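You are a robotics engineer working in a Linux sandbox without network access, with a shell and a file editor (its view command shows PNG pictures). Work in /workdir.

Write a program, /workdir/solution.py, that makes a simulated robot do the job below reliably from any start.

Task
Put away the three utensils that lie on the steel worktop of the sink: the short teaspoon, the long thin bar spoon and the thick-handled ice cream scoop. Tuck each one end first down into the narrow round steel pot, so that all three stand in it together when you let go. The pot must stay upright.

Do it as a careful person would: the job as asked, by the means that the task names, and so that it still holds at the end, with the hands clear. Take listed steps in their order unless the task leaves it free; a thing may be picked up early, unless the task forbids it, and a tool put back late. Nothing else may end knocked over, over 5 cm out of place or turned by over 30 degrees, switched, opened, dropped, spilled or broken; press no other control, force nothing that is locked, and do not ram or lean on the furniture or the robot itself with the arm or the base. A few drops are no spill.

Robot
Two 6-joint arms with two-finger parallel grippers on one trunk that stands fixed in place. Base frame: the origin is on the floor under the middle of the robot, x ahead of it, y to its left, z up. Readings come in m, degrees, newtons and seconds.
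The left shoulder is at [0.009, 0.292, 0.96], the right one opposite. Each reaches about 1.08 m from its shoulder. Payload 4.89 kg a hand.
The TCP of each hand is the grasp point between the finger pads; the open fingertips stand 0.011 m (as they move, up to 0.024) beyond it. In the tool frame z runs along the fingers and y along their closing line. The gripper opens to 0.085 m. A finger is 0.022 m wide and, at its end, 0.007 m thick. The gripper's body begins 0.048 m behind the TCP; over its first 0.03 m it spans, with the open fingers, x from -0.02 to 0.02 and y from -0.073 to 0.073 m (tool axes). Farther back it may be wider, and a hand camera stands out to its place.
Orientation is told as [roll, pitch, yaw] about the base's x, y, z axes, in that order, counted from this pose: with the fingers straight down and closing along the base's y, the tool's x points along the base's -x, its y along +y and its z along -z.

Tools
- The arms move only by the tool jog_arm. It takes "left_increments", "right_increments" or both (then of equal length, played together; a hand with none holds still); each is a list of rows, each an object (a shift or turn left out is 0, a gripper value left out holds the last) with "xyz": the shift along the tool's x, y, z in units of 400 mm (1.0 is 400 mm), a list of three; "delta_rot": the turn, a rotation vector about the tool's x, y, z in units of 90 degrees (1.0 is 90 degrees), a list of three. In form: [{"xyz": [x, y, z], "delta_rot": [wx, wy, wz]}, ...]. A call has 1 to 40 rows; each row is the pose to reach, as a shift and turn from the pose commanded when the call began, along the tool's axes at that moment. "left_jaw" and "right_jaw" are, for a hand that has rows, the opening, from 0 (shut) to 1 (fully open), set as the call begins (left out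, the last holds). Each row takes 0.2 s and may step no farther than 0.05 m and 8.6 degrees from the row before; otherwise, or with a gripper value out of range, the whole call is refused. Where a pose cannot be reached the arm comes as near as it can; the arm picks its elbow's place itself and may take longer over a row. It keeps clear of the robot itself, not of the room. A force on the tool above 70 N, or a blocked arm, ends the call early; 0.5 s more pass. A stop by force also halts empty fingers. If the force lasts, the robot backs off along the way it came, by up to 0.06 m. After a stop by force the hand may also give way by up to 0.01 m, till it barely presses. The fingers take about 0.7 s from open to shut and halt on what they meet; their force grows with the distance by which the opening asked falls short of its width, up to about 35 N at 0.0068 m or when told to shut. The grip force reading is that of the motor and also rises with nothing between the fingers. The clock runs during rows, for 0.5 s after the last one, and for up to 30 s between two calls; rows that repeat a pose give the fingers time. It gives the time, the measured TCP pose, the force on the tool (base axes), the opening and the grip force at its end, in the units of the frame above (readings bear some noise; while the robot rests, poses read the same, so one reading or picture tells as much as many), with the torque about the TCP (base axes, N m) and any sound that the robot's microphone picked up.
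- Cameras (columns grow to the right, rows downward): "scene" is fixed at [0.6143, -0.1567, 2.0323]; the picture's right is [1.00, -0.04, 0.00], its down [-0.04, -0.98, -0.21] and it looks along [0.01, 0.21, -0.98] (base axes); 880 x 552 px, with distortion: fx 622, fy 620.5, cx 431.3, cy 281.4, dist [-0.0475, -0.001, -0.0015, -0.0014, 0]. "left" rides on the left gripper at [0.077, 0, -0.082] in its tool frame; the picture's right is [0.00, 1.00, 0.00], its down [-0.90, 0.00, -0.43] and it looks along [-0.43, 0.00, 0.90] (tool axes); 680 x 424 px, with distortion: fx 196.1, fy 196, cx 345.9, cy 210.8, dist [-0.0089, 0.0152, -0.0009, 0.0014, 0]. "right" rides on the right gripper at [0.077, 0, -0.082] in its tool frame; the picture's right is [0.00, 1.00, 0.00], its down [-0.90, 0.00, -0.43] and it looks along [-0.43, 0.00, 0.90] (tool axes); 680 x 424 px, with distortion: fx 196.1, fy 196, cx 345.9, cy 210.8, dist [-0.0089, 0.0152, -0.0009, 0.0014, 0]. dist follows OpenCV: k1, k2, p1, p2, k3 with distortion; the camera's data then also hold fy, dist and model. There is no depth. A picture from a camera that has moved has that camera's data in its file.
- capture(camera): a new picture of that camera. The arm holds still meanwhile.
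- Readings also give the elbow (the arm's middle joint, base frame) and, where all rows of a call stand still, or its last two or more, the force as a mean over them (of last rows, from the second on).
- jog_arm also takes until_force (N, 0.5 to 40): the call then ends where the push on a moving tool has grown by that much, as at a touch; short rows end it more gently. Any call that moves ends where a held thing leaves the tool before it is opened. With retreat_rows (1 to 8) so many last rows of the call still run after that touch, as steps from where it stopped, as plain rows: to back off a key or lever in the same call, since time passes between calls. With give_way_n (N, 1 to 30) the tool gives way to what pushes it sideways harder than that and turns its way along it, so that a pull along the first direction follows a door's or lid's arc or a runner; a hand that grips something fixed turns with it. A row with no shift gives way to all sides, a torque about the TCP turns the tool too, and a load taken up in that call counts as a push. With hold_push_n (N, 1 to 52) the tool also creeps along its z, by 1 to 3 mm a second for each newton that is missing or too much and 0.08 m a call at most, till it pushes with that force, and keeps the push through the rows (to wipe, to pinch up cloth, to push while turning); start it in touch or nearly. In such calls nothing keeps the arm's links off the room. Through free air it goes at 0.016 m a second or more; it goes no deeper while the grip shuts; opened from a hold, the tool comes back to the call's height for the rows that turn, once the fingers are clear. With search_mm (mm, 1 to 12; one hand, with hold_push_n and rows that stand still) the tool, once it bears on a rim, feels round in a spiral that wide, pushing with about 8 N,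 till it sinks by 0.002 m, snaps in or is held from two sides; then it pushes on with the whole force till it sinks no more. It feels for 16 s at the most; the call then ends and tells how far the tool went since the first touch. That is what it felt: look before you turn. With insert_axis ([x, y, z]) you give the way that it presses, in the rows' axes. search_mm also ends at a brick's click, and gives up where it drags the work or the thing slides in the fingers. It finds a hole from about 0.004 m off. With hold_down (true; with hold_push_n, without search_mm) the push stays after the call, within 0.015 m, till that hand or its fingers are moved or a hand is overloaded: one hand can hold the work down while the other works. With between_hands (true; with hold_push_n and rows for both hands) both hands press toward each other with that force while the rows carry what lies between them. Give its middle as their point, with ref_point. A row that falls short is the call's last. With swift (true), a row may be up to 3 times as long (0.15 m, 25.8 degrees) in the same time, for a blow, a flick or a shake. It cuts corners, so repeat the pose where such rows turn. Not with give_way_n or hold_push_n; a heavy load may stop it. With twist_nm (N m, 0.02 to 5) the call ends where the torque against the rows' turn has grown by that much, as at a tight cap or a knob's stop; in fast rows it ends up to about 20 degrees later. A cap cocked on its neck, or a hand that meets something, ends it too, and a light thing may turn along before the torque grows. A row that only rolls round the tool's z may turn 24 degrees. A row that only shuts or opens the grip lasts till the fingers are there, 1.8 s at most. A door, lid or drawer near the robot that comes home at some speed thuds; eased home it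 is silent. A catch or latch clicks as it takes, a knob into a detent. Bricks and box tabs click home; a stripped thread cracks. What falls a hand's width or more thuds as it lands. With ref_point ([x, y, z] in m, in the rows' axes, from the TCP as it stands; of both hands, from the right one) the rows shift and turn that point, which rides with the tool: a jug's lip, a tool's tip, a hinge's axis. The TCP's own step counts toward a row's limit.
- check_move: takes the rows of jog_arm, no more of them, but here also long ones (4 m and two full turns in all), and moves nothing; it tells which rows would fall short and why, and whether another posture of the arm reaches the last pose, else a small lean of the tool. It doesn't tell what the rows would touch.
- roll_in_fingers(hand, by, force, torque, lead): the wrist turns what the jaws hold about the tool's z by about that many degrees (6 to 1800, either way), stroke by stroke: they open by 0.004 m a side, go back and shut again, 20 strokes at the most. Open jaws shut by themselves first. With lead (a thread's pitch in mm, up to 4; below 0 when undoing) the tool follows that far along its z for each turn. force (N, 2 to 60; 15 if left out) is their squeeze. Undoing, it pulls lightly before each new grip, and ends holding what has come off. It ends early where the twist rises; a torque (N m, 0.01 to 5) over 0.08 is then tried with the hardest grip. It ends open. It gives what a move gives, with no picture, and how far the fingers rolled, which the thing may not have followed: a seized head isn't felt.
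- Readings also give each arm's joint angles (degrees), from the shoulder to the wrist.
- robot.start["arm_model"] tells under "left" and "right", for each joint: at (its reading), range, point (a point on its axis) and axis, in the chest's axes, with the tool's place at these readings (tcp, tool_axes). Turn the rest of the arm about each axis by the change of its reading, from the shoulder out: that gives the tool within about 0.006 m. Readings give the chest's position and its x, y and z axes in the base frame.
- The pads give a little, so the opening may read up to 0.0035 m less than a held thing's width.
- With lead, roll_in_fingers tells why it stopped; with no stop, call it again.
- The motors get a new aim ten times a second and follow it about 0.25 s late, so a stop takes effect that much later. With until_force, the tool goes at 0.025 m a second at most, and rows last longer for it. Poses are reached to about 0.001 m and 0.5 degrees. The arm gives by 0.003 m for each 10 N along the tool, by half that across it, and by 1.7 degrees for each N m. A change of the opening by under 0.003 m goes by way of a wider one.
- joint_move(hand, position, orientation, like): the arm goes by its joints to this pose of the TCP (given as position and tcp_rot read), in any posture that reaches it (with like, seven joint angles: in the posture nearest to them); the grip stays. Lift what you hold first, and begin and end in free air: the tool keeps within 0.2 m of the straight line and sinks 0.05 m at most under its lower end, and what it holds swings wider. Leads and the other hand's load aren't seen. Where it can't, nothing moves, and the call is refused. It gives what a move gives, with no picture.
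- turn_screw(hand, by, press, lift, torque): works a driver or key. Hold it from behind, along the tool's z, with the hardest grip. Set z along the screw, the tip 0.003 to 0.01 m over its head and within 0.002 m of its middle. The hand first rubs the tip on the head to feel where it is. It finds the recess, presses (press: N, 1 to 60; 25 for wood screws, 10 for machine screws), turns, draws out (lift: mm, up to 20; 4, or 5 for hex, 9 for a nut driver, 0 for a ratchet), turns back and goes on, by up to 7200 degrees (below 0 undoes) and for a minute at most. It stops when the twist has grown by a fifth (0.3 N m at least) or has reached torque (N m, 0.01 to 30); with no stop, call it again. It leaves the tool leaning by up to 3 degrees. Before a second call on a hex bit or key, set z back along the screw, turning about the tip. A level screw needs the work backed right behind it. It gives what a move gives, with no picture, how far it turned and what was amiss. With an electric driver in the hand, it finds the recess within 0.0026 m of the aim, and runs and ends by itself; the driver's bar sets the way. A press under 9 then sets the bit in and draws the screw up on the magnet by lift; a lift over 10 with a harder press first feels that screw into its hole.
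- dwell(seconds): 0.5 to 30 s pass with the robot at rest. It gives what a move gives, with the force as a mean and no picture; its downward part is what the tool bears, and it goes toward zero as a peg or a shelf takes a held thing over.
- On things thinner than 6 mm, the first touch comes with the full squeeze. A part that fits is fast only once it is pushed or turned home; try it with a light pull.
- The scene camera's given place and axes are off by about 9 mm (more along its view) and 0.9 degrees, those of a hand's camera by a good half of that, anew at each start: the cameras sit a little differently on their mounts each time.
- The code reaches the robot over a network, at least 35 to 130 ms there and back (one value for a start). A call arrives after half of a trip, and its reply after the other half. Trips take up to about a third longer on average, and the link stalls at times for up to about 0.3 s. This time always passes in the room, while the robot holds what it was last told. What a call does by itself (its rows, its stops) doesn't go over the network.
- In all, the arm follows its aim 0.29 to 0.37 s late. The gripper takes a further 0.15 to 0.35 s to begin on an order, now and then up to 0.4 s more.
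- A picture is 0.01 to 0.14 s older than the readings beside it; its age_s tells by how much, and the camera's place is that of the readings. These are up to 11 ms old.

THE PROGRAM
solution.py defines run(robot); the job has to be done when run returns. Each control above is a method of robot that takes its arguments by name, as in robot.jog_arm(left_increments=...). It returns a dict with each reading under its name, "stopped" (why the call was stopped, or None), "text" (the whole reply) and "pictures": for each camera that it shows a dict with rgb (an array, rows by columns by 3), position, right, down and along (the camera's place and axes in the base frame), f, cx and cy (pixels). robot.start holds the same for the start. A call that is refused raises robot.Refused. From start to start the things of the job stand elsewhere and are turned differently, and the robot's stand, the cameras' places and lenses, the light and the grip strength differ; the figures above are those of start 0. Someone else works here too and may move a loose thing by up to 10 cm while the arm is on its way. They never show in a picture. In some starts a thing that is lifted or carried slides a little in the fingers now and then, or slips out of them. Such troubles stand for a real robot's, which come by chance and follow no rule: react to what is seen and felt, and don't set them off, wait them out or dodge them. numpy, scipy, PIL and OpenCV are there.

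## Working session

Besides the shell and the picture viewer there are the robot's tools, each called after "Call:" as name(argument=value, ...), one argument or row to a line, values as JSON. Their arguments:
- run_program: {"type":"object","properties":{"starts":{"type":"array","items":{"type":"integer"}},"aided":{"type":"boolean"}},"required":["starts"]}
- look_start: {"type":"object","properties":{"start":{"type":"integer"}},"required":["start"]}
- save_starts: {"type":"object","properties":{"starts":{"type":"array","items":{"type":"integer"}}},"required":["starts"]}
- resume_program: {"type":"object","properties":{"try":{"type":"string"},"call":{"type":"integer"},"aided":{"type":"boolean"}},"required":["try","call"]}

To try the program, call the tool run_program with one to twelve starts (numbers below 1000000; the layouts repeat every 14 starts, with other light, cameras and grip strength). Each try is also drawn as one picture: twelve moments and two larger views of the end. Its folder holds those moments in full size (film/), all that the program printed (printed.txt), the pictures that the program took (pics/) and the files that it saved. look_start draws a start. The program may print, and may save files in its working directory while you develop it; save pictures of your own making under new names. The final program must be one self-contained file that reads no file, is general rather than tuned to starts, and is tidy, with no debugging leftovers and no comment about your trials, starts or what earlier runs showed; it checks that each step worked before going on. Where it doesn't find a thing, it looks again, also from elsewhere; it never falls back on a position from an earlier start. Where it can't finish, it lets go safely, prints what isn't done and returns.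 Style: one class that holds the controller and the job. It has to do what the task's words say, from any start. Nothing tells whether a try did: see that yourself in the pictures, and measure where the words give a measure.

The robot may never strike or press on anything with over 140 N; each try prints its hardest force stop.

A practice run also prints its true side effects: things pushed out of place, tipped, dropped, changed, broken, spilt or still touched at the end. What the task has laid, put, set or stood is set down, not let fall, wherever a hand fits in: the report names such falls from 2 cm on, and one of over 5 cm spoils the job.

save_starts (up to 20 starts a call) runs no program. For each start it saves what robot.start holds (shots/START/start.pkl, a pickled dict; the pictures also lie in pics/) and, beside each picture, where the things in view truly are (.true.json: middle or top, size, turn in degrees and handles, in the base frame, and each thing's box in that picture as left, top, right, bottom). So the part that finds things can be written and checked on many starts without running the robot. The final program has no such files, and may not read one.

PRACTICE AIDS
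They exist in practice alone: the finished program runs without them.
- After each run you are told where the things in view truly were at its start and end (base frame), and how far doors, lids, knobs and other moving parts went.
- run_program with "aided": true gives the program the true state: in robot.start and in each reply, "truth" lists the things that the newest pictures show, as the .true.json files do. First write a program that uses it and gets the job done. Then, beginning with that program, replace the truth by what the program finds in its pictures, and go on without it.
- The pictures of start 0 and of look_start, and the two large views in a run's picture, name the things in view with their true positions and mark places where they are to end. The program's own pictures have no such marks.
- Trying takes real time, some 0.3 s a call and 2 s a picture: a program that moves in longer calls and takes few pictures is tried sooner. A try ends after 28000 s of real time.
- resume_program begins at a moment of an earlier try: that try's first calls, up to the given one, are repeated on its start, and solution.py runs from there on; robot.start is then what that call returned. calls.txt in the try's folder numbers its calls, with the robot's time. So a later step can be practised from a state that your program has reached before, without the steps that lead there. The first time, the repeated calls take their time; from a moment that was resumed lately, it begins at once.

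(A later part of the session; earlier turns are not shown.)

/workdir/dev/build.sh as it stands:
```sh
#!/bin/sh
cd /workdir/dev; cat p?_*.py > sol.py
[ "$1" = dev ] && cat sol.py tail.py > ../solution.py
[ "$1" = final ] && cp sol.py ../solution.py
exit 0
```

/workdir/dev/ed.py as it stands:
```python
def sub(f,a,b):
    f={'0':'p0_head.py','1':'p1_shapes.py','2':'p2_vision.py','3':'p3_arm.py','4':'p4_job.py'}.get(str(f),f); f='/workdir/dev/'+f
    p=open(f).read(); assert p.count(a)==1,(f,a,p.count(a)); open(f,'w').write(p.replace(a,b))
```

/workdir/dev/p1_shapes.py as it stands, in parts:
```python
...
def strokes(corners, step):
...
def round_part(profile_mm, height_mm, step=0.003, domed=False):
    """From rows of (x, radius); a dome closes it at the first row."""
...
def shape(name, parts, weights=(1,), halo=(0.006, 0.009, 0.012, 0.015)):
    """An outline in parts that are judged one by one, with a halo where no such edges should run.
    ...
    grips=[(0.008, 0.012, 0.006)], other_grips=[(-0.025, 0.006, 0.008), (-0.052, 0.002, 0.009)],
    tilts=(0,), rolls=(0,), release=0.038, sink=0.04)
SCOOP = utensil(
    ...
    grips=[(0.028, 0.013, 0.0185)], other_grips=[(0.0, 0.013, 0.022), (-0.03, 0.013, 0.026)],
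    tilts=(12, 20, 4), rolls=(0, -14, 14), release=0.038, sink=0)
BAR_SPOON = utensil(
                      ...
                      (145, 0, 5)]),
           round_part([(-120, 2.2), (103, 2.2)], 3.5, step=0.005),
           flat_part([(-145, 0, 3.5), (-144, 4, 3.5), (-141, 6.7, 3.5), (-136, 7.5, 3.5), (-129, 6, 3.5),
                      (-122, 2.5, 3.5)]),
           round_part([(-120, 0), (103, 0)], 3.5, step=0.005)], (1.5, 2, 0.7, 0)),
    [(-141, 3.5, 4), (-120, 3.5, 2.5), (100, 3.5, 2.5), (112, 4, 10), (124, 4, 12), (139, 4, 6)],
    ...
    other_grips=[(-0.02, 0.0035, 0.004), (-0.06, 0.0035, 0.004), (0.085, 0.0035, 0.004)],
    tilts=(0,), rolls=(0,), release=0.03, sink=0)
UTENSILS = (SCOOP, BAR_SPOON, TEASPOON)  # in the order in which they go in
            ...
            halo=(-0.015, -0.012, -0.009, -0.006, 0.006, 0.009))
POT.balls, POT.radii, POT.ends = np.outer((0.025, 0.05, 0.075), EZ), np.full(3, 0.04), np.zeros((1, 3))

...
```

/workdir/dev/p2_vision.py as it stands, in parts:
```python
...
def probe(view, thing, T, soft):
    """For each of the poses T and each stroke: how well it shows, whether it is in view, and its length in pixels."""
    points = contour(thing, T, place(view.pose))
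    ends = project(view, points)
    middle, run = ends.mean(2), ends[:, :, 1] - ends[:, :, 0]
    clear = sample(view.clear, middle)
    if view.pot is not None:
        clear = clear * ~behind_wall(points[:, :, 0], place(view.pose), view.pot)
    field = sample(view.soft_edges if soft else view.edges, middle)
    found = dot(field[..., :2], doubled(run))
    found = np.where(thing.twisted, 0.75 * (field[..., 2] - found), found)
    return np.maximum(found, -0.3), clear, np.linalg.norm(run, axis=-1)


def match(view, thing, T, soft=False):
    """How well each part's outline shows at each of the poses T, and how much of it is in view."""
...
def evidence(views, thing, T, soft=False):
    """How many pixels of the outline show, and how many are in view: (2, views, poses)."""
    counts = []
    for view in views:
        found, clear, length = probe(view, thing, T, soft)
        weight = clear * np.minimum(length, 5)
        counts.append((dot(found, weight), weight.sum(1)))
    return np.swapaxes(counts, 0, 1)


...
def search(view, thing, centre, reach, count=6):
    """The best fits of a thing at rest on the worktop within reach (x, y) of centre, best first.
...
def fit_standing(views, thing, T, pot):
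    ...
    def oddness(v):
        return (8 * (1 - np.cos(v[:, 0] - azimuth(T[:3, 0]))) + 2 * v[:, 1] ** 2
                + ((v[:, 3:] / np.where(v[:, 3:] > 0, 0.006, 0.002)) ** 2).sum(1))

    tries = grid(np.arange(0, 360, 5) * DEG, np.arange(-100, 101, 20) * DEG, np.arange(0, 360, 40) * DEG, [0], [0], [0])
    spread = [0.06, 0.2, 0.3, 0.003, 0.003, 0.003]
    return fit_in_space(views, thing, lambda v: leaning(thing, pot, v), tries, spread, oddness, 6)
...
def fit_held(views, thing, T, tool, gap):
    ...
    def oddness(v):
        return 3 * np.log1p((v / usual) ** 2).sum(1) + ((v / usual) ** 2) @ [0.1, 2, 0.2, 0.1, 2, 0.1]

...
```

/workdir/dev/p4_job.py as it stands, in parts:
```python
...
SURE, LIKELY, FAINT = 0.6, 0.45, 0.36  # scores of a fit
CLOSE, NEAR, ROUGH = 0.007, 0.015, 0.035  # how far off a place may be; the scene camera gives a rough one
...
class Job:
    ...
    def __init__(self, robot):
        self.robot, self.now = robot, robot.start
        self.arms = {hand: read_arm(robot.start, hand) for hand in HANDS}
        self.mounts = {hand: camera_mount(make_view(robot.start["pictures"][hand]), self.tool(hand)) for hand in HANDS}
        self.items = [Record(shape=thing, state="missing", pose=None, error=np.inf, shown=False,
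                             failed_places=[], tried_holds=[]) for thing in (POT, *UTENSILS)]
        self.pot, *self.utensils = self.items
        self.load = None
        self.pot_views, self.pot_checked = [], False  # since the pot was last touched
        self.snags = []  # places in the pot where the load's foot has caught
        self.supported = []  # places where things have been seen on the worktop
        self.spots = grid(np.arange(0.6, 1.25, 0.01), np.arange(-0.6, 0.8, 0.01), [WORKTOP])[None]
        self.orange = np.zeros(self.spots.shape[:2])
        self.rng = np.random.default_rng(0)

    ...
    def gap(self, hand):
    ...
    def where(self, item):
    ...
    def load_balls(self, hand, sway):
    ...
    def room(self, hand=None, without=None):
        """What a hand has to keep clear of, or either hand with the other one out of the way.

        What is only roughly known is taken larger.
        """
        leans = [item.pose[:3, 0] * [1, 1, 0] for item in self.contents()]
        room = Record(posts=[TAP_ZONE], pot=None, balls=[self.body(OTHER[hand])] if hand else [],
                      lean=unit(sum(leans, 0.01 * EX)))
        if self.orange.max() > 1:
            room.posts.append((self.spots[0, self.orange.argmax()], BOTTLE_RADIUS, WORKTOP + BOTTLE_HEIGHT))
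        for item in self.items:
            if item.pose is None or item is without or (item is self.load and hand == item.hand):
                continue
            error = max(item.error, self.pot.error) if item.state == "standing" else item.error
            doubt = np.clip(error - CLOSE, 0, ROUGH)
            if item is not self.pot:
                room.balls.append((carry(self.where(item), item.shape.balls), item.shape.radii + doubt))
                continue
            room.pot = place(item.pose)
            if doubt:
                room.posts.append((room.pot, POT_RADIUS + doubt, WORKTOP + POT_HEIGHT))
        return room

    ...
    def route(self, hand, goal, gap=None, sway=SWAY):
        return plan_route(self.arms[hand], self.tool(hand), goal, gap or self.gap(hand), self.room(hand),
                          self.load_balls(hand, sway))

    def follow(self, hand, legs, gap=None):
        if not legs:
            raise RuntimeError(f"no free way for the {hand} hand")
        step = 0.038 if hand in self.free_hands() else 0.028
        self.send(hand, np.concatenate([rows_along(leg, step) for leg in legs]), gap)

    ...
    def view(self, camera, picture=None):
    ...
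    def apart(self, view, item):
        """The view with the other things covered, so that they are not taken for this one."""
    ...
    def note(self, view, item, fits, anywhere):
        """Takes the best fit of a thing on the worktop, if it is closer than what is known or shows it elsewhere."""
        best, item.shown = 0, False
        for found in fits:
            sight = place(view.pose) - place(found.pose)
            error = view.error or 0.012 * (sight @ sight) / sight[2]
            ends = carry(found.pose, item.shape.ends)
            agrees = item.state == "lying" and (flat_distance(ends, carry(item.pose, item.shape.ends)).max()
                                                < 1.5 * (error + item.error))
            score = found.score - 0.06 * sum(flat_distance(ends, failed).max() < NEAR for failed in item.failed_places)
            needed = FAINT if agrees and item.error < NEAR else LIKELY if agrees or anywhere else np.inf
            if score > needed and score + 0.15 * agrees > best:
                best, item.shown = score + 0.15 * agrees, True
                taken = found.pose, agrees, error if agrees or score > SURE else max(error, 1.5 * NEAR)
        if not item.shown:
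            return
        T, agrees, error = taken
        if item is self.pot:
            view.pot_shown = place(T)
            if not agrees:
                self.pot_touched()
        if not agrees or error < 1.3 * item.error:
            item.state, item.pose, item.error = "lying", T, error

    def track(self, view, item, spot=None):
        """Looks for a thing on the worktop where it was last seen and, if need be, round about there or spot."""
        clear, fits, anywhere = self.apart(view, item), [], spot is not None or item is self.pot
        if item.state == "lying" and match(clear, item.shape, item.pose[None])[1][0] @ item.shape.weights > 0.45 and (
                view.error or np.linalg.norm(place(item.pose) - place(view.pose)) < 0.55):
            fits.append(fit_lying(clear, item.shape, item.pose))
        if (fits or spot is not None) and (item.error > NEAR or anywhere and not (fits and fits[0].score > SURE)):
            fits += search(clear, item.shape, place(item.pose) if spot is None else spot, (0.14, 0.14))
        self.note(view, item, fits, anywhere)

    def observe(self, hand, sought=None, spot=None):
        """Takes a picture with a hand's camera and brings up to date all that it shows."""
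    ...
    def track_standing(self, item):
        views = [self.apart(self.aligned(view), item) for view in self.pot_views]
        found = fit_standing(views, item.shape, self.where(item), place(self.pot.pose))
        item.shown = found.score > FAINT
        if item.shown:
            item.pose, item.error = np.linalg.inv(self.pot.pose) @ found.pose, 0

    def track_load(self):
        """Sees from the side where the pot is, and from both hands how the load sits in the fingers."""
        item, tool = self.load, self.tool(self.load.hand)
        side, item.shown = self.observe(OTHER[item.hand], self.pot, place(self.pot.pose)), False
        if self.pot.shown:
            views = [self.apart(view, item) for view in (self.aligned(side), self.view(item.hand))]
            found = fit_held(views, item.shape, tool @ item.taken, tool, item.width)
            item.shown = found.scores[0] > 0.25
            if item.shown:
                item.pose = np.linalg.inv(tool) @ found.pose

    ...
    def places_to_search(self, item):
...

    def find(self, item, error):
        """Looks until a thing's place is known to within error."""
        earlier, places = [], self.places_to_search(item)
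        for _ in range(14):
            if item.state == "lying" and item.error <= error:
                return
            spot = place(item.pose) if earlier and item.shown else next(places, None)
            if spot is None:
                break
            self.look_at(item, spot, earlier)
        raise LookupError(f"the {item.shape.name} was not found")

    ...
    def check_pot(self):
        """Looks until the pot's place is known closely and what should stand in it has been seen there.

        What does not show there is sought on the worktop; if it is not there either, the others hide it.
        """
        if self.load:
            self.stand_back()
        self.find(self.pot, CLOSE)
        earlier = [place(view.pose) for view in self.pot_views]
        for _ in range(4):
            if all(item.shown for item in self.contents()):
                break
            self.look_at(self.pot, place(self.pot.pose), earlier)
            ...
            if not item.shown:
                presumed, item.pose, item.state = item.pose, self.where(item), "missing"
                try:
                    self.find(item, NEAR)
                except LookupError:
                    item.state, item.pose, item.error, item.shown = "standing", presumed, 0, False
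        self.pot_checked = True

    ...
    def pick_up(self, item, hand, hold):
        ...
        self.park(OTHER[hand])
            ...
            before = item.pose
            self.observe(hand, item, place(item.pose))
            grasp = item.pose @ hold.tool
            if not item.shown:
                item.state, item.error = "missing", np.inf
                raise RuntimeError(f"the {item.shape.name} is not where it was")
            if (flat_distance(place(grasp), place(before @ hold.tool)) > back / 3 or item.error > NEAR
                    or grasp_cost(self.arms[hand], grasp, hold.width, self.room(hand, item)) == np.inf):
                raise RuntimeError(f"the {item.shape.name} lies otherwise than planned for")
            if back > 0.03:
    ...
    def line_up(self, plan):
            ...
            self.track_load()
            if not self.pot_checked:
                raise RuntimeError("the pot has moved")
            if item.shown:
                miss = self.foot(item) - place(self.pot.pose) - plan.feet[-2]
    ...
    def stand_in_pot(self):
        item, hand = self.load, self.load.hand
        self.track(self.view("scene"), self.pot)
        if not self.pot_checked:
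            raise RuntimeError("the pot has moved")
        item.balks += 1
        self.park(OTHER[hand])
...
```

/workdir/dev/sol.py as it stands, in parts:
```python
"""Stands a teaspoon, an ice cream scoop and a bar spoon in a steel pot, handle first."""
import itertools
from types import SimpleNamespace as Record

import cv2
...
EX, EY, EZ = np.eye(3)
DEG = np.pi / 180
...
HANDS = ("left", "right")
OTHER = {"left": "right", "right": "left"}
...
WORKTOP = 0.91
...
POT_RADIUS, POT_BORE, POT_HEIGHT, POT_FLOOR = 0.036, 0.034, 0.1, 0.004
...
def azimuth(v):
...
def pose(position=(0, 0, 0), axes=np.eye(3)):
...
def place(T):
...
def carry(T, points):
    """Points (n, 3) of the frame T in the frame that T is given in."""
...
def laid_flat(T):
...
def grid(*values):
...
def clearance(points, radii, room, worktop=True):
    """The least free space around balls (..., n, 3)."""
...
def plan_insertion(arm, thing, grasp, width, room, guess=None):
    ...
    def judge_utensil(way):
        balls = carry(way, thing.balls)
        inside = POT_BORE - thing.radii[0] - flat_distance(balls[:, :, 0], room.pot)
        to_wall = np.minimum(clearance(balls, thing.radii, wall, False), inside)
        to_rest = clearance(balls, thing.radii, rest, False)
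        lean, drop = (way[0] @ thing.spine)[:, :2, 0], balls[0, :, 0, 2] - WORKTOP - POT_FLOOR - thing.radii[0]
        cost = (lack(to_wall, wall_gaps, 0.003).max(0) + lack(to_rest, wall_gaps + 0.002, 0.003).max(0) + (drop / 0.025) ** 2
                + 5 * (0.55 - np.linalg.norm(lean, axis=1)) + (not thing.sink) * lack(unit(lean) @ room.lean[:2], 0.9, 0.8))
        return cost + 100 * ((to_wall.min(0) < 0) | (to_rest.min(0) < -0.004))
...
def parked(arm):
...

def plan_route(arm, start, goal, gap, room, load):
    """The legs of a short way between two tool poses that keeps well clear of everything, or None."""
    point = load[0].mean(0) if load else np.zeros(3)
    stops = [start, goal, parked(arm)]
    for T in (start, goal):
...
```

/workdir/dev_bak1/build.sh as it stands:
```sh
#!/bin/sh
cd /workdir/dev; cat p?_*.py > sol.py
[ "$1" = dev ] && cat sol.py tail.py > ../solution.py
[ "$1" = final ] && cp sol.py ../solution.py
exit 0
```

```bash
cd /workdir/dev; python - <<'E'
from ed import sub
# shapes
sub(1,"round_part([(-120, 2.2), (103, 2.2)], 3.5, step=0.005)","round_part([(-120, 2.2), (103, 2.2)], 3.5, step=0.004)")
sub(1,"round_part([(-120, 0), (103, 0)], 3.5, step=0.005)]","strokes([(-0.12, 0, 0.0035, 0, 0), (0.103, 0, 0.0035, 0, 0)], 0.002)]")
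sub(2,"np.where(thing.twisted, 0.75 * (field[..., 2] - found), found)","np.where(thing.twisted, 0.8 * (field[..., 2] - found), found)")
sub(2,"        weight = clear * np.minimum(length, 5)\n","        weight = clear * np.minimum(length * (1 + thing.twisted), 5)\n")
sub(1,"np.outer((0.025, 0.05, 0.075), EZ), np.full(3, 0.04)","np.outer((0.02, 0.045, 0.07, 0.095), EZ), np.full(4, 0.04)")
# fits
sub(2,"@ [0.1, 2, 0.2, 0.1, 2, 0.1]","@ [0.8, 2, 0.4, 0.1, 2, 0.1]")
sub(2,'''        return (8 * (1 - np.cos(v[:, 0] - azimuth(T[:3, 0]))) + 2 * v[:, 1] ** 2
                + ((v[:, 3:] / np.where(v[:, 3:] > 0, 0.006, 0.002)) ** 2).sum(1))

    tries = grid(np.arange(0, 360, 5) * DEG, np.arange(-100, 101, 20) * DEG, np.arange(0, 360, 40) * DEG, [0], [0], [0])
''','''        turns = v[:, 0] - azimuth(T[:3, 0]), v[:, 0] + v[:, 2] - azimuth(-T[:3, 2])
        return (8 * (1 - np.cos(turns)).sum(0) + 2 * v[:, 1] ** 2
                + ((v[:, 3:] / np.where(v[:, 3:] > 0, 0.006 + thing.sink / 4, 0.002)) ** 2).sum(1))

    propped = np.arange(0, thing.sink + 0.001, 0.014)  # a short one may rest on the others
    tries = grid(np.arange(0, 360, 5) * DEG, np.arange(-100, 101, 20) * DEG, np.arange(0, 360, 40) * DEG, [0], propped, propped[:2])
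''')
# planner
sub(3,'''        to_rest = clearance(balls, thing.radii, rest, False)
''','''        to_rest = clearance(balls, thing.radii, rest, False)
        landing = balls[0, :, :1] - np.outer((0.5, 1), EZ) * drop[:, None, None]
        to_rest[0] = np.minimum(to_rest[0], clearance(landing, thing.radii[0], rest, False))
''')
sub(3,'''        lean, drop = (way[0] @ thing.spine)[:, :2, 0], balls[0, :, 0, 2] - WORKTOP - POT_FLOOR - thing.radii[0]
''','')
sub(3,'''        balls = carry(way, thing.balls)
''','''        balls = carry(way, thing.balls)
        lean, drop = (way[0] @ thing.spine)[:, :2, 0], balls[0, :, 0, 2] - WORKTOP - POT_FLOOR - thing.radii[0]
''')
sub(3,'''def plan_route(arm, start, goal, gap, room, load):
    """The legs of a short way between two tool poses that keeps well clear of everything, or None."""
''','''def plan_route(arm, start, goal, gap, room, load, known):
    """The legs of a short way between two tool poses that keeps well clear of everything, or None.

    It may pass through the known poses, besides some above and behind its two ends.
    """
''')
sub(3,"stops = [start, goal, parked(arm)]","stops = [start, goal, parked(arm), *known]")
sub(4,'''        return plan_route(self.arms[hand], self.tool(hand), goal, gap or self.gap(hand), self.room(hand),
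                          self.load_balls(hand, sway))
''','''        """A free way to a tool pose; if there is no plain one, by where the hand has been and by random places."""
        task = self.arms[hand], self.tool(hand), goal, gap or self.gap(hand), self.room(hand), self.load_balls(hand, sway)
        detours = [pose(self.rng.uniform([-0.2, -0.2, 0], 0.2)) @ T for T in 6 * task[1:3]]
        return plan_route(*task, []) or plan_route(*task, self.trail[hand][-6:] + detours)
''')
sub(4,'''        step = 0.038 if hand''','''        self.trail[hand] += [leg(np.zeros(1))[0] for leg in legs]
        step = 0.038 if hand''')
sub(4,'''        self.load = None
        self.pot_views,''','''        self.load = None
        self.trail = {hand: [] for hand in HANDS}  # tool poses that the hands have come through
        self.pot_views,''')
# seeing
sub(4,'''                taken = found.pose, agrees, error if agrees or score > SURE else max(error, 1.5 * NEAR)
''','''                taken = found.pose, found.score, agrees, error if agrees else max(error, 1.5 * NEAR)
''')
sub(4,"        T, agrees, error = taken\n","        T, item.score, agrees, error = taken\n")
sub(4,'''        """Takes the best fit of a thing on the worktop, if it is closer than what is known or shows it elsewhere."""
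''','''        """Takes the best fit of a thing on the worktop, if it is closer than what is known or shows it elsewhere.

        A new place counts as rough until a second view agrees.
        """
''')
sub(4,"clear, fits, anywhere = self.apart(view, item), [], spot is not None or item is self.pot","clear, fits, anywhere = self.apart(view, item), [], spot is not None")
sub(4,'''        if item.state == "lying" and match(clear, item.shape, item.pose[None])[1][0] @ item.shape.weights > 0.45 and (
                view.error or np.linalg.norm(place(item.pose) - place(view.pose)) < 0.55):
''','''        if (item.state == "lying" and match(clear, item.shape, item.pose[None])[1][0] @ item.shape.weights > 0.45
                and np.linalg.norm(place(item.pose) - place(view.pose)) < 0.6):
''')
sub(4,'''        if (fits or spot is not None) and (item.error > NEAR or anywhere and not (fits and fits[0].score > SURE)):
            fits += search(clear, item.shape, place(item.pose) if spot is None else spot, (0.14, 0.14))
''','''        if (fits or anywhere) and (item.error > NEAR or anywhere and not (fits and fits[0].score > SURE)):
            fits += search(clear, item.shape, spot if anywhere else place(item.pose), (0.14, 0.14))
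''')
sub(4,'''        for item in self.items:
            if item is sought or item.state == "lying":
                self.track(view, item, spot if item is sought else None)
''','''        for item in self.items:
            if item.state == "lying" and item is not sought:
                self.track(view, item)
        if sought:
            self.track(view, sought, spot)
''')
sub(4,"        item.shown = found.score > FAINT\n","        item.shown = found.score > item.shape.shows_at\n")
sub(4,"self.observe(OTHER[item.hand], self.pot, place(self.pot.pose)), False","self.observe(OTHER[item.hand]), False")
sub(4,"item.shown = found.scores[0] > 0.25","item.shown = found.score > FAINT")
sub(4,'''    def find(self, item, error):
        """Looks until a thing's place is known to within error."""
        earlier, places = [], self.places_to_search(item)
''','''    def find(self, item, error, reach=None):
        """Looks until a thing's place is known to within error; reach limits the number of places tried."""
        earlier, places = [], itertools.islice(self.places_to_search(item), reach)
''')
sub(4,'''                presumed, item.pose, item.state = item.pose, self.where(item), "missing"
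                try:
                    self.find(item, NEAR)
                except LookupError:
                    item.state, item.pose, item.error, item.shown = "standing", presumed, 0, False
''','''                stray = Record(**{**vars(item), "state": "missing", "pose": laid_flat(self.where(item))})
                with suppress(LookupError):
                    self.find(stray, NEAR, 4)
                    if stray.score > SURE:
                        vars(item).update(vars(stray))
                item.error = min(item.error, NEAR)
''')
sub(0,"import itertools\n","import itertools\nfrom contextlib import suppress\n")
sub(4,'''        self.observe(hand, item, place(item.pose))
        tool = self.tool(hand)
        meant = laid_flat(tool @ np.linalg.inv(hold.tool))
        offset = place(np.linalg.inv(meant) @ item.pose)
        if np.linalg.norm(offset) > 0.02 and item.error < NEAR:
            return False
        item.pose = item.taken = np.linalg.inv(tool) @ meant @ pose(np.clip(offset[0], -0.02, 0.02) * EX)
''','''        item.pose = item.taken = np.linalg.inv(self.tool(hand)) @ laid_flat(self.tool(hand) @ np.linalg.inv(hold.tool))
''')
sub(4,'''        self.track(self.view("scene"), self.pot)
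        if not self.pot_checked:
            raise RuntimeError("the pot has moved")
''','')
sub(4,'''            if not self.pot_checked:
                raise RuntimeError("the pot has moved")
''','')
sub(1,"release=0.038, sink=0.04)","release=0.038, sink=0.04, shows_at=0.33)")
sub(1,"release=0.038, sink=0)","release=0.038, sink=0, shows_at=0.4)")
sub(1,"release=0.03, sink=0)","release=0.03, sink=0, shows_at=0.3)")
E
./build.sh dev; time python fe.py held 010 011;  V=1 python fe.py standing 011; grep -n "item.score\|\.score" p4_job.py
```

```text
i 14 score [0.48 0.51 0.57 0.65 0.69] foot xy [2.55 3.91 4.07] z [1.04 3.04 4.61] taken xy [ 4.14 18.97 22.72]
b 19 score [0.41 0.45 0.55 0.62 0.63] foot xy [4.22 6.25 6.81] z [ 5.03  8.01 11.4 ] taken xy [ 4.92 13.8  14.31]
t 20 score [0.43 0.46 0.51 0.63 0.68] foot xy [ 3.    5.27 60.29] z [0.85 2.35 3.1 ] taken xy [ 3.26  6.05 60.62]
190:            score = found.score - 0.06 * sum(flat_distance(ends, failed).max() < NEAR for failed in item.failed_places)
194:                taken = found.pose, found.score, agrees, error if agrees else max(error, 1.5 * NEAR)
197:        T, item.score, agrees, error = taken
211:        if (fits or anywhere) and (item.error > NEAR or anywhere and not (fits and fits[0].score > SURE)):
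230:        item.shown = found.score > item.shape.shows_at
241:            item.shown = found.score > FAINT
344:                    if stray.score > SURE:
real	0m44.130s
user	1m17.702s
sys	0m6.817s
multiprocessing.pool.RemoteTraceback: 
"""
Traceback (most recent call last):
  File "/workdir/dev/fe.py", line 20, in one
    r=getattr(sol,d['kind'])(d['views'],SH[k],*a); e,c=foot_err(k,r.pose,th)
  File "/workdir/dev/sol.py", line 466, in fit_standing
    return fit_in_space(views, thing, lambda v: leaning(thing, pot, v), tries, spread, oddness, 6)
  File "/workdir/dev/sol.py", line 390, in fit_in_space
    merits, ends, fits = merit(tries, True), carry(poses_of(tries), thing.ends), []
                         ~~~~~^^^^^^^^^^^^^
  File "/workdir/dev/sol.py", line 387, in merit
    shown, seen = evidence(views, thing, poses_of(values), soft).sum(1)
                  ~~~~~~~~^^^^^^^^^^^^^^^^^^^^^^^^^^^^^^^^^^^^^^
  File "/workdir/dev/sol.py", line 336, in evidence
    found, clear, length = probe(view, thing, T, soft)
                           ~~~~~^^^^^^^^^^^^^^^^^^^^^^
  File "/workdir/dev/sol.py", line 315, in probe
    clear = sample(view.clear, middle)
  File "/workdir/dev/sol.py", line 283, in sample
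    return cv2.remap(image, pixels.astype(np.float32), None, cv2.INTER_LINEAR)
           ~~~~~~~~~^^^^^^^^^^^^^^^^^^^^^^^^^^^^^^^^^^^^^^^^^^^^^^^^^^^^^^^^^^
cv2.error: OpenCV(4.12.0) /io/opencv/modules/imgproc/src/imgwarp.cpp:1713: error: (-215:Assertion failed) dst.cols < SHRT_MAX && dst.rows < SHRT_MAX && src.cols < SHRT_MAX && src.rows < SHRT_MAX in function 'remap'

"""

The above exception was the direct cause of the following exception:

Traceback (most recent call last):
  File "/workdir/dev/fe.py", line 28, in <module>
    with mp.Pool(2) as p: R=[r for r in p.map(one,files,1) if r]
                                        ~~~~~^^^^^^^^^^^^^
cv2.error: OpenCV(4.12.0) /io/opencv/modules/imgproc/src/imgwarp.cpp:1713: error: (-215:Assertion failed) dst.cols < SHRT_MAX && dst.rows < SHRT_MAX && src.cols < SHRT_MAX && src.rows < SHRT_MAX in function 'remap'
```

```bash
cd /workdir/dev; ls; wc -l p*.py; cat build.sh; cat p0_head.py p1_shapes.py
```

```text
base.py
build.sh
cal.py
cal2.py
e1.py
e2.py
e3.py
e4.py
e5.py
e6.py
ed.py
fake.py
fe.py
kin.py
kin_only.py
lyeval.py
lyflip.py
lyparts.py
lyshow.py
ob.py
old_p1.txt
old_p2.txt
old_p3.txt
p0_head.py
p1_shapes.py
p2_vision.py
p3_arm.py
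p4_job.py
pr.sh
replay.py
sol.py
t1.py
t10.py
t11.py
t12.py
t13.py
t14.py
t2.py
t20.py
t21.py
t22.py
t3.py
t4.py
t5.py
t6.py
t7.py
t8.py
t9.py
tail.py
tr.py
vis0.py
   97 p0_head.py
  144 p1_shapes.py
  291 p2_vision.py
  305 p3_arm.py
  618 p4_job.py
 1455 total
#!/bin/sh
cd /workdir/dev; cat p?_*.py > sol.py
[ "$1" = dev ] && cat sol.py tail.py > ../solution.py
[ "$1" = final ] && cp sol.py ../solution.py
exit 0
"""Stands a teaspoon, an ice cream scoop and a bar spoon in a steel pot, handle first."""
import itertools
from contextlib import suppress
from types import SimpleNamespace as Record

import cv2
import numpy as np
from scipy.ndimage import maximum_filter
from scipy.sparse.csgraph import shortest_path
from scipy.spatial.distance import cdist
from scipy.spatial.transform import Rotation

EX, EY, EZ = np.eye(3)
DEG = np.pi / 180
FINGERS_DOWN = np.diag([-1.0, 1.0, -1.0])
HANDS = ("left", "right")
OTHER = {"left": "right", "right": "left"}
HAND_CAMERA = np.array([0.077, 0, -0.082])
FULL_GAP = 0.085
PLAY = 0.02  # what the fingers open beyond a thing's width

WORKTOP = 0.91
BACK_WALL = 1.19
WORK_CENTRE, WORK_REACH = np.array([0.84, 0.08, WORKTOP]), (0.30, 0.52)  # where things are sought
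TAP_ZONE = (np.array([1.12, 0.74, 0.0]), 0.2, 1.3)  # an upright cylinder that the arms stay out of
BOTTLE_RADIUS, BOTTLE_HEIGHT = 0.085, 0.29
POT_RADIUS, POT_BORE, POT_HEIGHT, POT_FLOOR = 0.036, 0.034, 0.1, 0.004


# ---------------------------------------------------------------- geometry
# A pose is a 4 x 4 matrix; the functions here also take stacks of them.

def unit(v):
    return v / np.maximum(np.linalg.norm(v, axis=-1, keepdims=True), 1e-9)


def dot(u, v):
    return (u * v).sum(-1)


def heading(angle):
    angle = np.asarray(angle, float)
    return np.stack([np.cos(angle), np.sin(angle), 0 * angle], -1)


def azimuth(v):
    return np.arctan2(v[..., 1], v[..., 0])


def pose(position=(0, 0, 0), axes=np.eye(3)):
    position, axes = np.asarray(position, float), np.asarray(axes, float)
    T = np.zeros(np.broadcast_shapes(position.shape[:-1], axes.shape[:-2]) + (4, 4))
    T[..., :3, :3], T[..., :3, 3], T[..., 3, 3] = axes, position, 1
    return T


def turned(vector, about=(0, 0, 0)):
    """The turn by a rotation vector about a point."""
    vector, about = np.asarray(vector, float), np.asarray(about, float)
    R = Rotation.from_rotvec(vector.reshape(-1, 3)).as_matrix().reshape(vector.shape + (3,))
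    return pose(about - (R @ about[..., None])[..., 0], R)


def axes_from(x, z):
    """Axes with this x, and z as near to the given one as can be."""
    x, z = np.broadcast_arrays(unit(x), z)
    y = unit(np.cross(z, x))
    return np.stack([x, y, np.cross(x, y)], -1)


def place(T):
    return T[..., :3, 3]


def carry(T, points):
    """Points (n, 3) of the frame T in the frame that T is given in."""
    return points @ np.swapaxes(T[..., :3, :3], -1, -2) + T[..., None, :3, 3]


def flat_distance(p, q):
    return np.linalg.norm((p - q)[..., :2], axis=-1)


def lying(x, y, yaw):
    """The pose of a thing that rests on the worktop."""
    x, y, yaw = np.broadcast_arrays(x, y, yaw)
    return pose(np.stack([x, y, 0 * x + WORKTOP], -1), axes_from(heading(yaw), EZ))


def laid_flat(T):
    return lying(*place(T)[:2], azimuth(T[:3, 0]))


def grid(*values):
    return np.array(list(itertools.product(*values)), float)


# ---------------------------------------------------------------- shapes
# A utensil's frame: origin under its middle as it lies, x toward the bowl, z up. An outline is a
# set of short strokes; each end of one is (x, y, z, ahead, aside), the last two being offsets at
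# right angles to the line of sight, which give the contour of a round part from any side.

def strokes(corners, step):
    corners = np.array(corners, float)
    flat = corners[:, :3] + np.pad(corners[:, 3:], ((0, 0), (0, 1)))
    run = np.r_[0, np.cumsum(np.linalg.norm(np.diff(flat, axis=0), axis=1))]
    marks = np.linspace(0, run[-1], max(1, round(run[-1] / step)) + 1)
    points = np.stack([np.interp(marks, run, column) for column in corners.T], -1)
    return np.stack([points[:-1], points[1:]], 1)


def mirrored(half):
    return np.concatenate([half, half[:, ::-1] * [1, -1, 1, 1, -1]])


def flat_part(profile_mm, step=0.003):
    """From rows of (x, half width, height)."""
    return mirrored(strokes(np.pad(np.array(profile_mm) / 1000, ((0, 0), (0, 2))), step))


def round_part(profile_mm, height_mm, step=0.003, domed=False):
    """From rows of (x, radius); a dome closes it at the first row."""
    x, radius = profile_mm[0]
    dome = [(x, 0, height_mm, -radius * np.cos(t), radius * np.sin(t)) for t in np.linspace(0, 1.3, 5 * domed)]
    side = [(x, 0, height_mm, 0, radius) for x, radius in profile_mm]
    return mirrored(strokes(np.array(dome + side) / 1000, step))


def circle(x_mm, radius_mm, height_mm):
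    angles = np.linspace(np.pi, 0, 25)
    return flat_part([(x_mm + radius_mm * np.cos(t), radius_mm * np.sin(t), height_mm) for t in angles])


def widened(outline, by):
    run = unit(np.diff(outline[..., :2] + outline[..., 3:], axis=1))
    return outline + by * np.pad(run[..., ::-1] * [-1, 1], ((0, 0), (0, 0), (3, 0)))


def shape(name, parts, weights=(1,), halo=(0.006, 0.009, 0.012, 0.015)):
    """An outline in parts that are judged one by one, with a halo where no such edges should run.

    Strokes on the axis stand for a twisted rod, which glitters.
    """
    thing = Record(name=name, outline=np.concatenate(parts), weights=np.array(weights) / sum(weights),
                   part=np.concatenate([[i] * len(part) for i, part in enumerate(parts)]))
    thing.twisted = ~thing.outline[..., [1, 4]].any((1, 2))
    thing.halo = Record(outline=np.concatenate([widened(thing.outline, by) for by in halo]), weights=thing.weights,
                        part=np.tile(thing.part, len(halo)), twisted=np.tile(thing.twisted, len(halo)))
    return thing


def utensil(thing, balls_mm, side_balls_mm=(), **handling):
    """Adds a chain of balls (x, height, radius) that fill the thing, with pairs (x, y, height, radius)
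    beside it where it is wide and flat, and its spine: a frame at its foot, the first of the balls."""
    corners = np.array(balls_mm) / 1000
    x = np.linspace(corners[0, 0], corners[-1, 0], round((corners[-1, 0] - corners[0, 0]) / 0.007) + 1)
    chain = np.stack([x, 0 * x, *(np.interp(x, corners[:, 0], corners[:, i]) for i in (1, 2))], -1)
    beside = np.reshape(side_balls_mm, (-1, 4)) / 1000
    balls = np.vstack([chain, beside, beside * [1, -1, 1, 1]])
    thing.balls, thing.radii, thing.ends = balls[:, :3], balls[:, 3], chain[[0, -1], :3]
    thing.spine = pose(thing.balls[0], axes_from(thing.balls[14] - thing.balls[0], EZ))
    vars(thing).update(handling)
    return thing


# Handling. grips: (x, height, width) of the places to hold it by on its way into the pot; other_grips:
# further ones that do for shifting it; tilts, rolls: how far the hand may lean along and across it;
# release: the opening that sets it free in the pot; sink: how far it may slide down between the
# opening fingers, being too short to reach the pot's floor while they stay above the rim.
TEASPOON = utensil(
    shape("teaspoon",
          [flat_part([(24.7, 3.4, 12), (27.6, 7.3, 12), (32.5, 10.7, 12), (39.2, 13.2, 12), (46, 13.9, 12),
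                      (53.8, 12.9, 12), (60.6, 10.3, 12), (66.4, 6.3, 12), (69.3, 2.9, 12), (70.3, 0, 12)]),
           flat_part([(-70, 0, 2), (-69, 2.8, 2), (-66, 4.3, 2), (-59, 4.5, 2), (-40, 4.1, 4), (-20, 3.1, 7),
                      (0, 2.1, 11), (15, 1.7, 13), (22, 2.2, 13)])], (1, 1)),
    [(-66, 2, 4), (-20, 6, 3), (18, 12, 3), (32, 9, 9), (45, 9, 13), (62, 11, 8)],
    grips=[(0.008, 0.012, 0.006)], other_grips=[(-0.025, 0.006, 0.008), (-0.052, 0.002, 0.009)],
    tilts=(0,), rolls=(0,), release=0.038, sink=0.04, shows_at=0.33)
SCOOP = utensil(
    shape("ice cream scoop",
          [circle(70.5, 22.8, 22.5),
           round_part([(-83, 12.2), (-65, 13.1), (-45, 13.4), (-25, 13), (-5, 11), (10, 9.6), (25, 9.2),
                       (45, 9.2)], 13, domed=True)], (1, 1), halo=(0.012, 0.015, 0.018, 0.021)),
    [(-83, 13, 12), (-40, 13, 13), (15, 13, 9), (42, 13, 9), (71, 14, 26), (79, 16, 19)],
    grips=[(0.028, 0.013, 0.0185)], other_grips=[(0.0, 0.013, 0.022), (-0.03, 0.013, 0.026)],
    tilts=(12, 20, 4), rolls=(0, -14, 14), release=0.038, sink=0, shows_at=0.4)
BAR_SPOON = utensil(
    shape("bar spoon",
          [flat_part([(105.5, 3, 5), (106, 8, 5), (112, 10.8, 5), (122, 12, 5), (131, 10.5, 5), (139, 6.3, 5),
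                      (145, 0, 5)]),
           round_part([(-120, 2.2), (103, 2.2)], 3.5, step=0.004),
           flat_part([(-145, 0, 3.5), (-144, 4, 3.5), (-141, 6.7, 3.5), (-136, 7.5, 3.5), (-129, 6, 3.5),
                      (-122, 2.5, 3.5)]),
           strokes([(-0.12, 0, 0.0035, 0, 0), (0.103, 0, 0.0035, 0, 0)], 0.002)], (1.5, 2, 0.7, 0)),
    [(-141, 3.5, 4), (-120, 3.5, 2.5), (100, 3.5, 2.5), (112, 4, 10), (124, 4, 12), (139, 4, 6)],
    [(-137, 3.7, 3.5, 3.8)],
    grips=[(0.055, 0.0035, 0.004), (0.02, 0.0035, 0.004)],
    other_grips=[(-0.02, 0.0035, 0.004), (-0.06, 0.0035, 0.004), (0.085, 0.0035, 0.004)],
    tilts=(0,), rolls=(0,), release=0.03, sink=0, shows_at=0.3)
UTENSILS = (SCOOP, BAR_SPOON, TEASPOON)  # in the order in which they go in
POT = shape("pot", [np.concatenate([circle(0, radius, 100) for radius in (33.7, 33.7, 36.1)])],
            halo=(-0.015, -0.012, -0.009, -0.006, 0.006, 0.009))
POT.balls, POT.radii, POT.ends = np.outer((0.02, 0.045, 0.07, 0.095), EZ), np.full(4, 0.04), np.zeros((1, 3))


def pad_outline():
    """The edges of the two open finger pads that a hand's camera sees, in the tool frame."""
    near, far, inner, outer, tip, bevel, root = 0.0115, -0.0115, 0.0426, 0.0477, 0.011, 0.006, -0.026
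    edges = [((near, inner, bevel), (near, inner, root)), ((near, outer, bevel), (near, outer, root)),
             ((far, inner, bevel), (far, inner, root)), ((0.6 * near, inner, tip), (0.6 * far, inner, tip)),
             ((near, inner, root), (far, inner, root)), ((near, inner, root), (near, outer, root))]
    return mirrored(np.concatenate([strokes(np.pad(edge, ((0, 0), (0, 2))), 0.0015) for edge in edges]))


PADS = shape("finger pads", [pad_outline()])


def standing(thing, foot, along, facing):
    """The pose of a utensil with its handle's end at foot and its upper side turned toward facing."""
    return pose(foot, axes_from(along, facing)) @ np.linalg.inv(thing.spine)


def leaning(thing, pot, v):
    """Poses of a utensil that leans in the pot, which stands at the place pot.

    v holds the heading of its lean; the angles by which its foot is off the opposite side and it is
    rolled; and how far its foot and its stem are off the wall, and its foot off the floor.
    """
    lean, skew, roll, foot_in, stem_in, raised = v.T[:, :, None]
    foot = (pot - (POT_BORE - thing.radii[0] - foot_in) * heading((lean + skew)[:, 0])
            + (POT_FLOOR + thing.radii[0] + raised) * EZ)
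    stem = pot + (POT_BORE - min(thing.radii[14], 0.008) - stem_in) * heading(lean[:, 0]) + POT_HEIGHT * EZ
    return standing(thing, foot, stem - foot, -heading((lean + roll)[:, 0]))


def fall_zone(thing, pot):
    """The centres and radii of balls that cover a utensil in the pot, whichever way it leans."""
    centres = carry(leaning(thing, pot, np.outer(np.arange(0, 360, 15) * DEG, np.eye(6)[0])), thing.balls[::3])
    return centres.reshape(-1, 3), np.tile(thing.radii[::3], len(centres))
```

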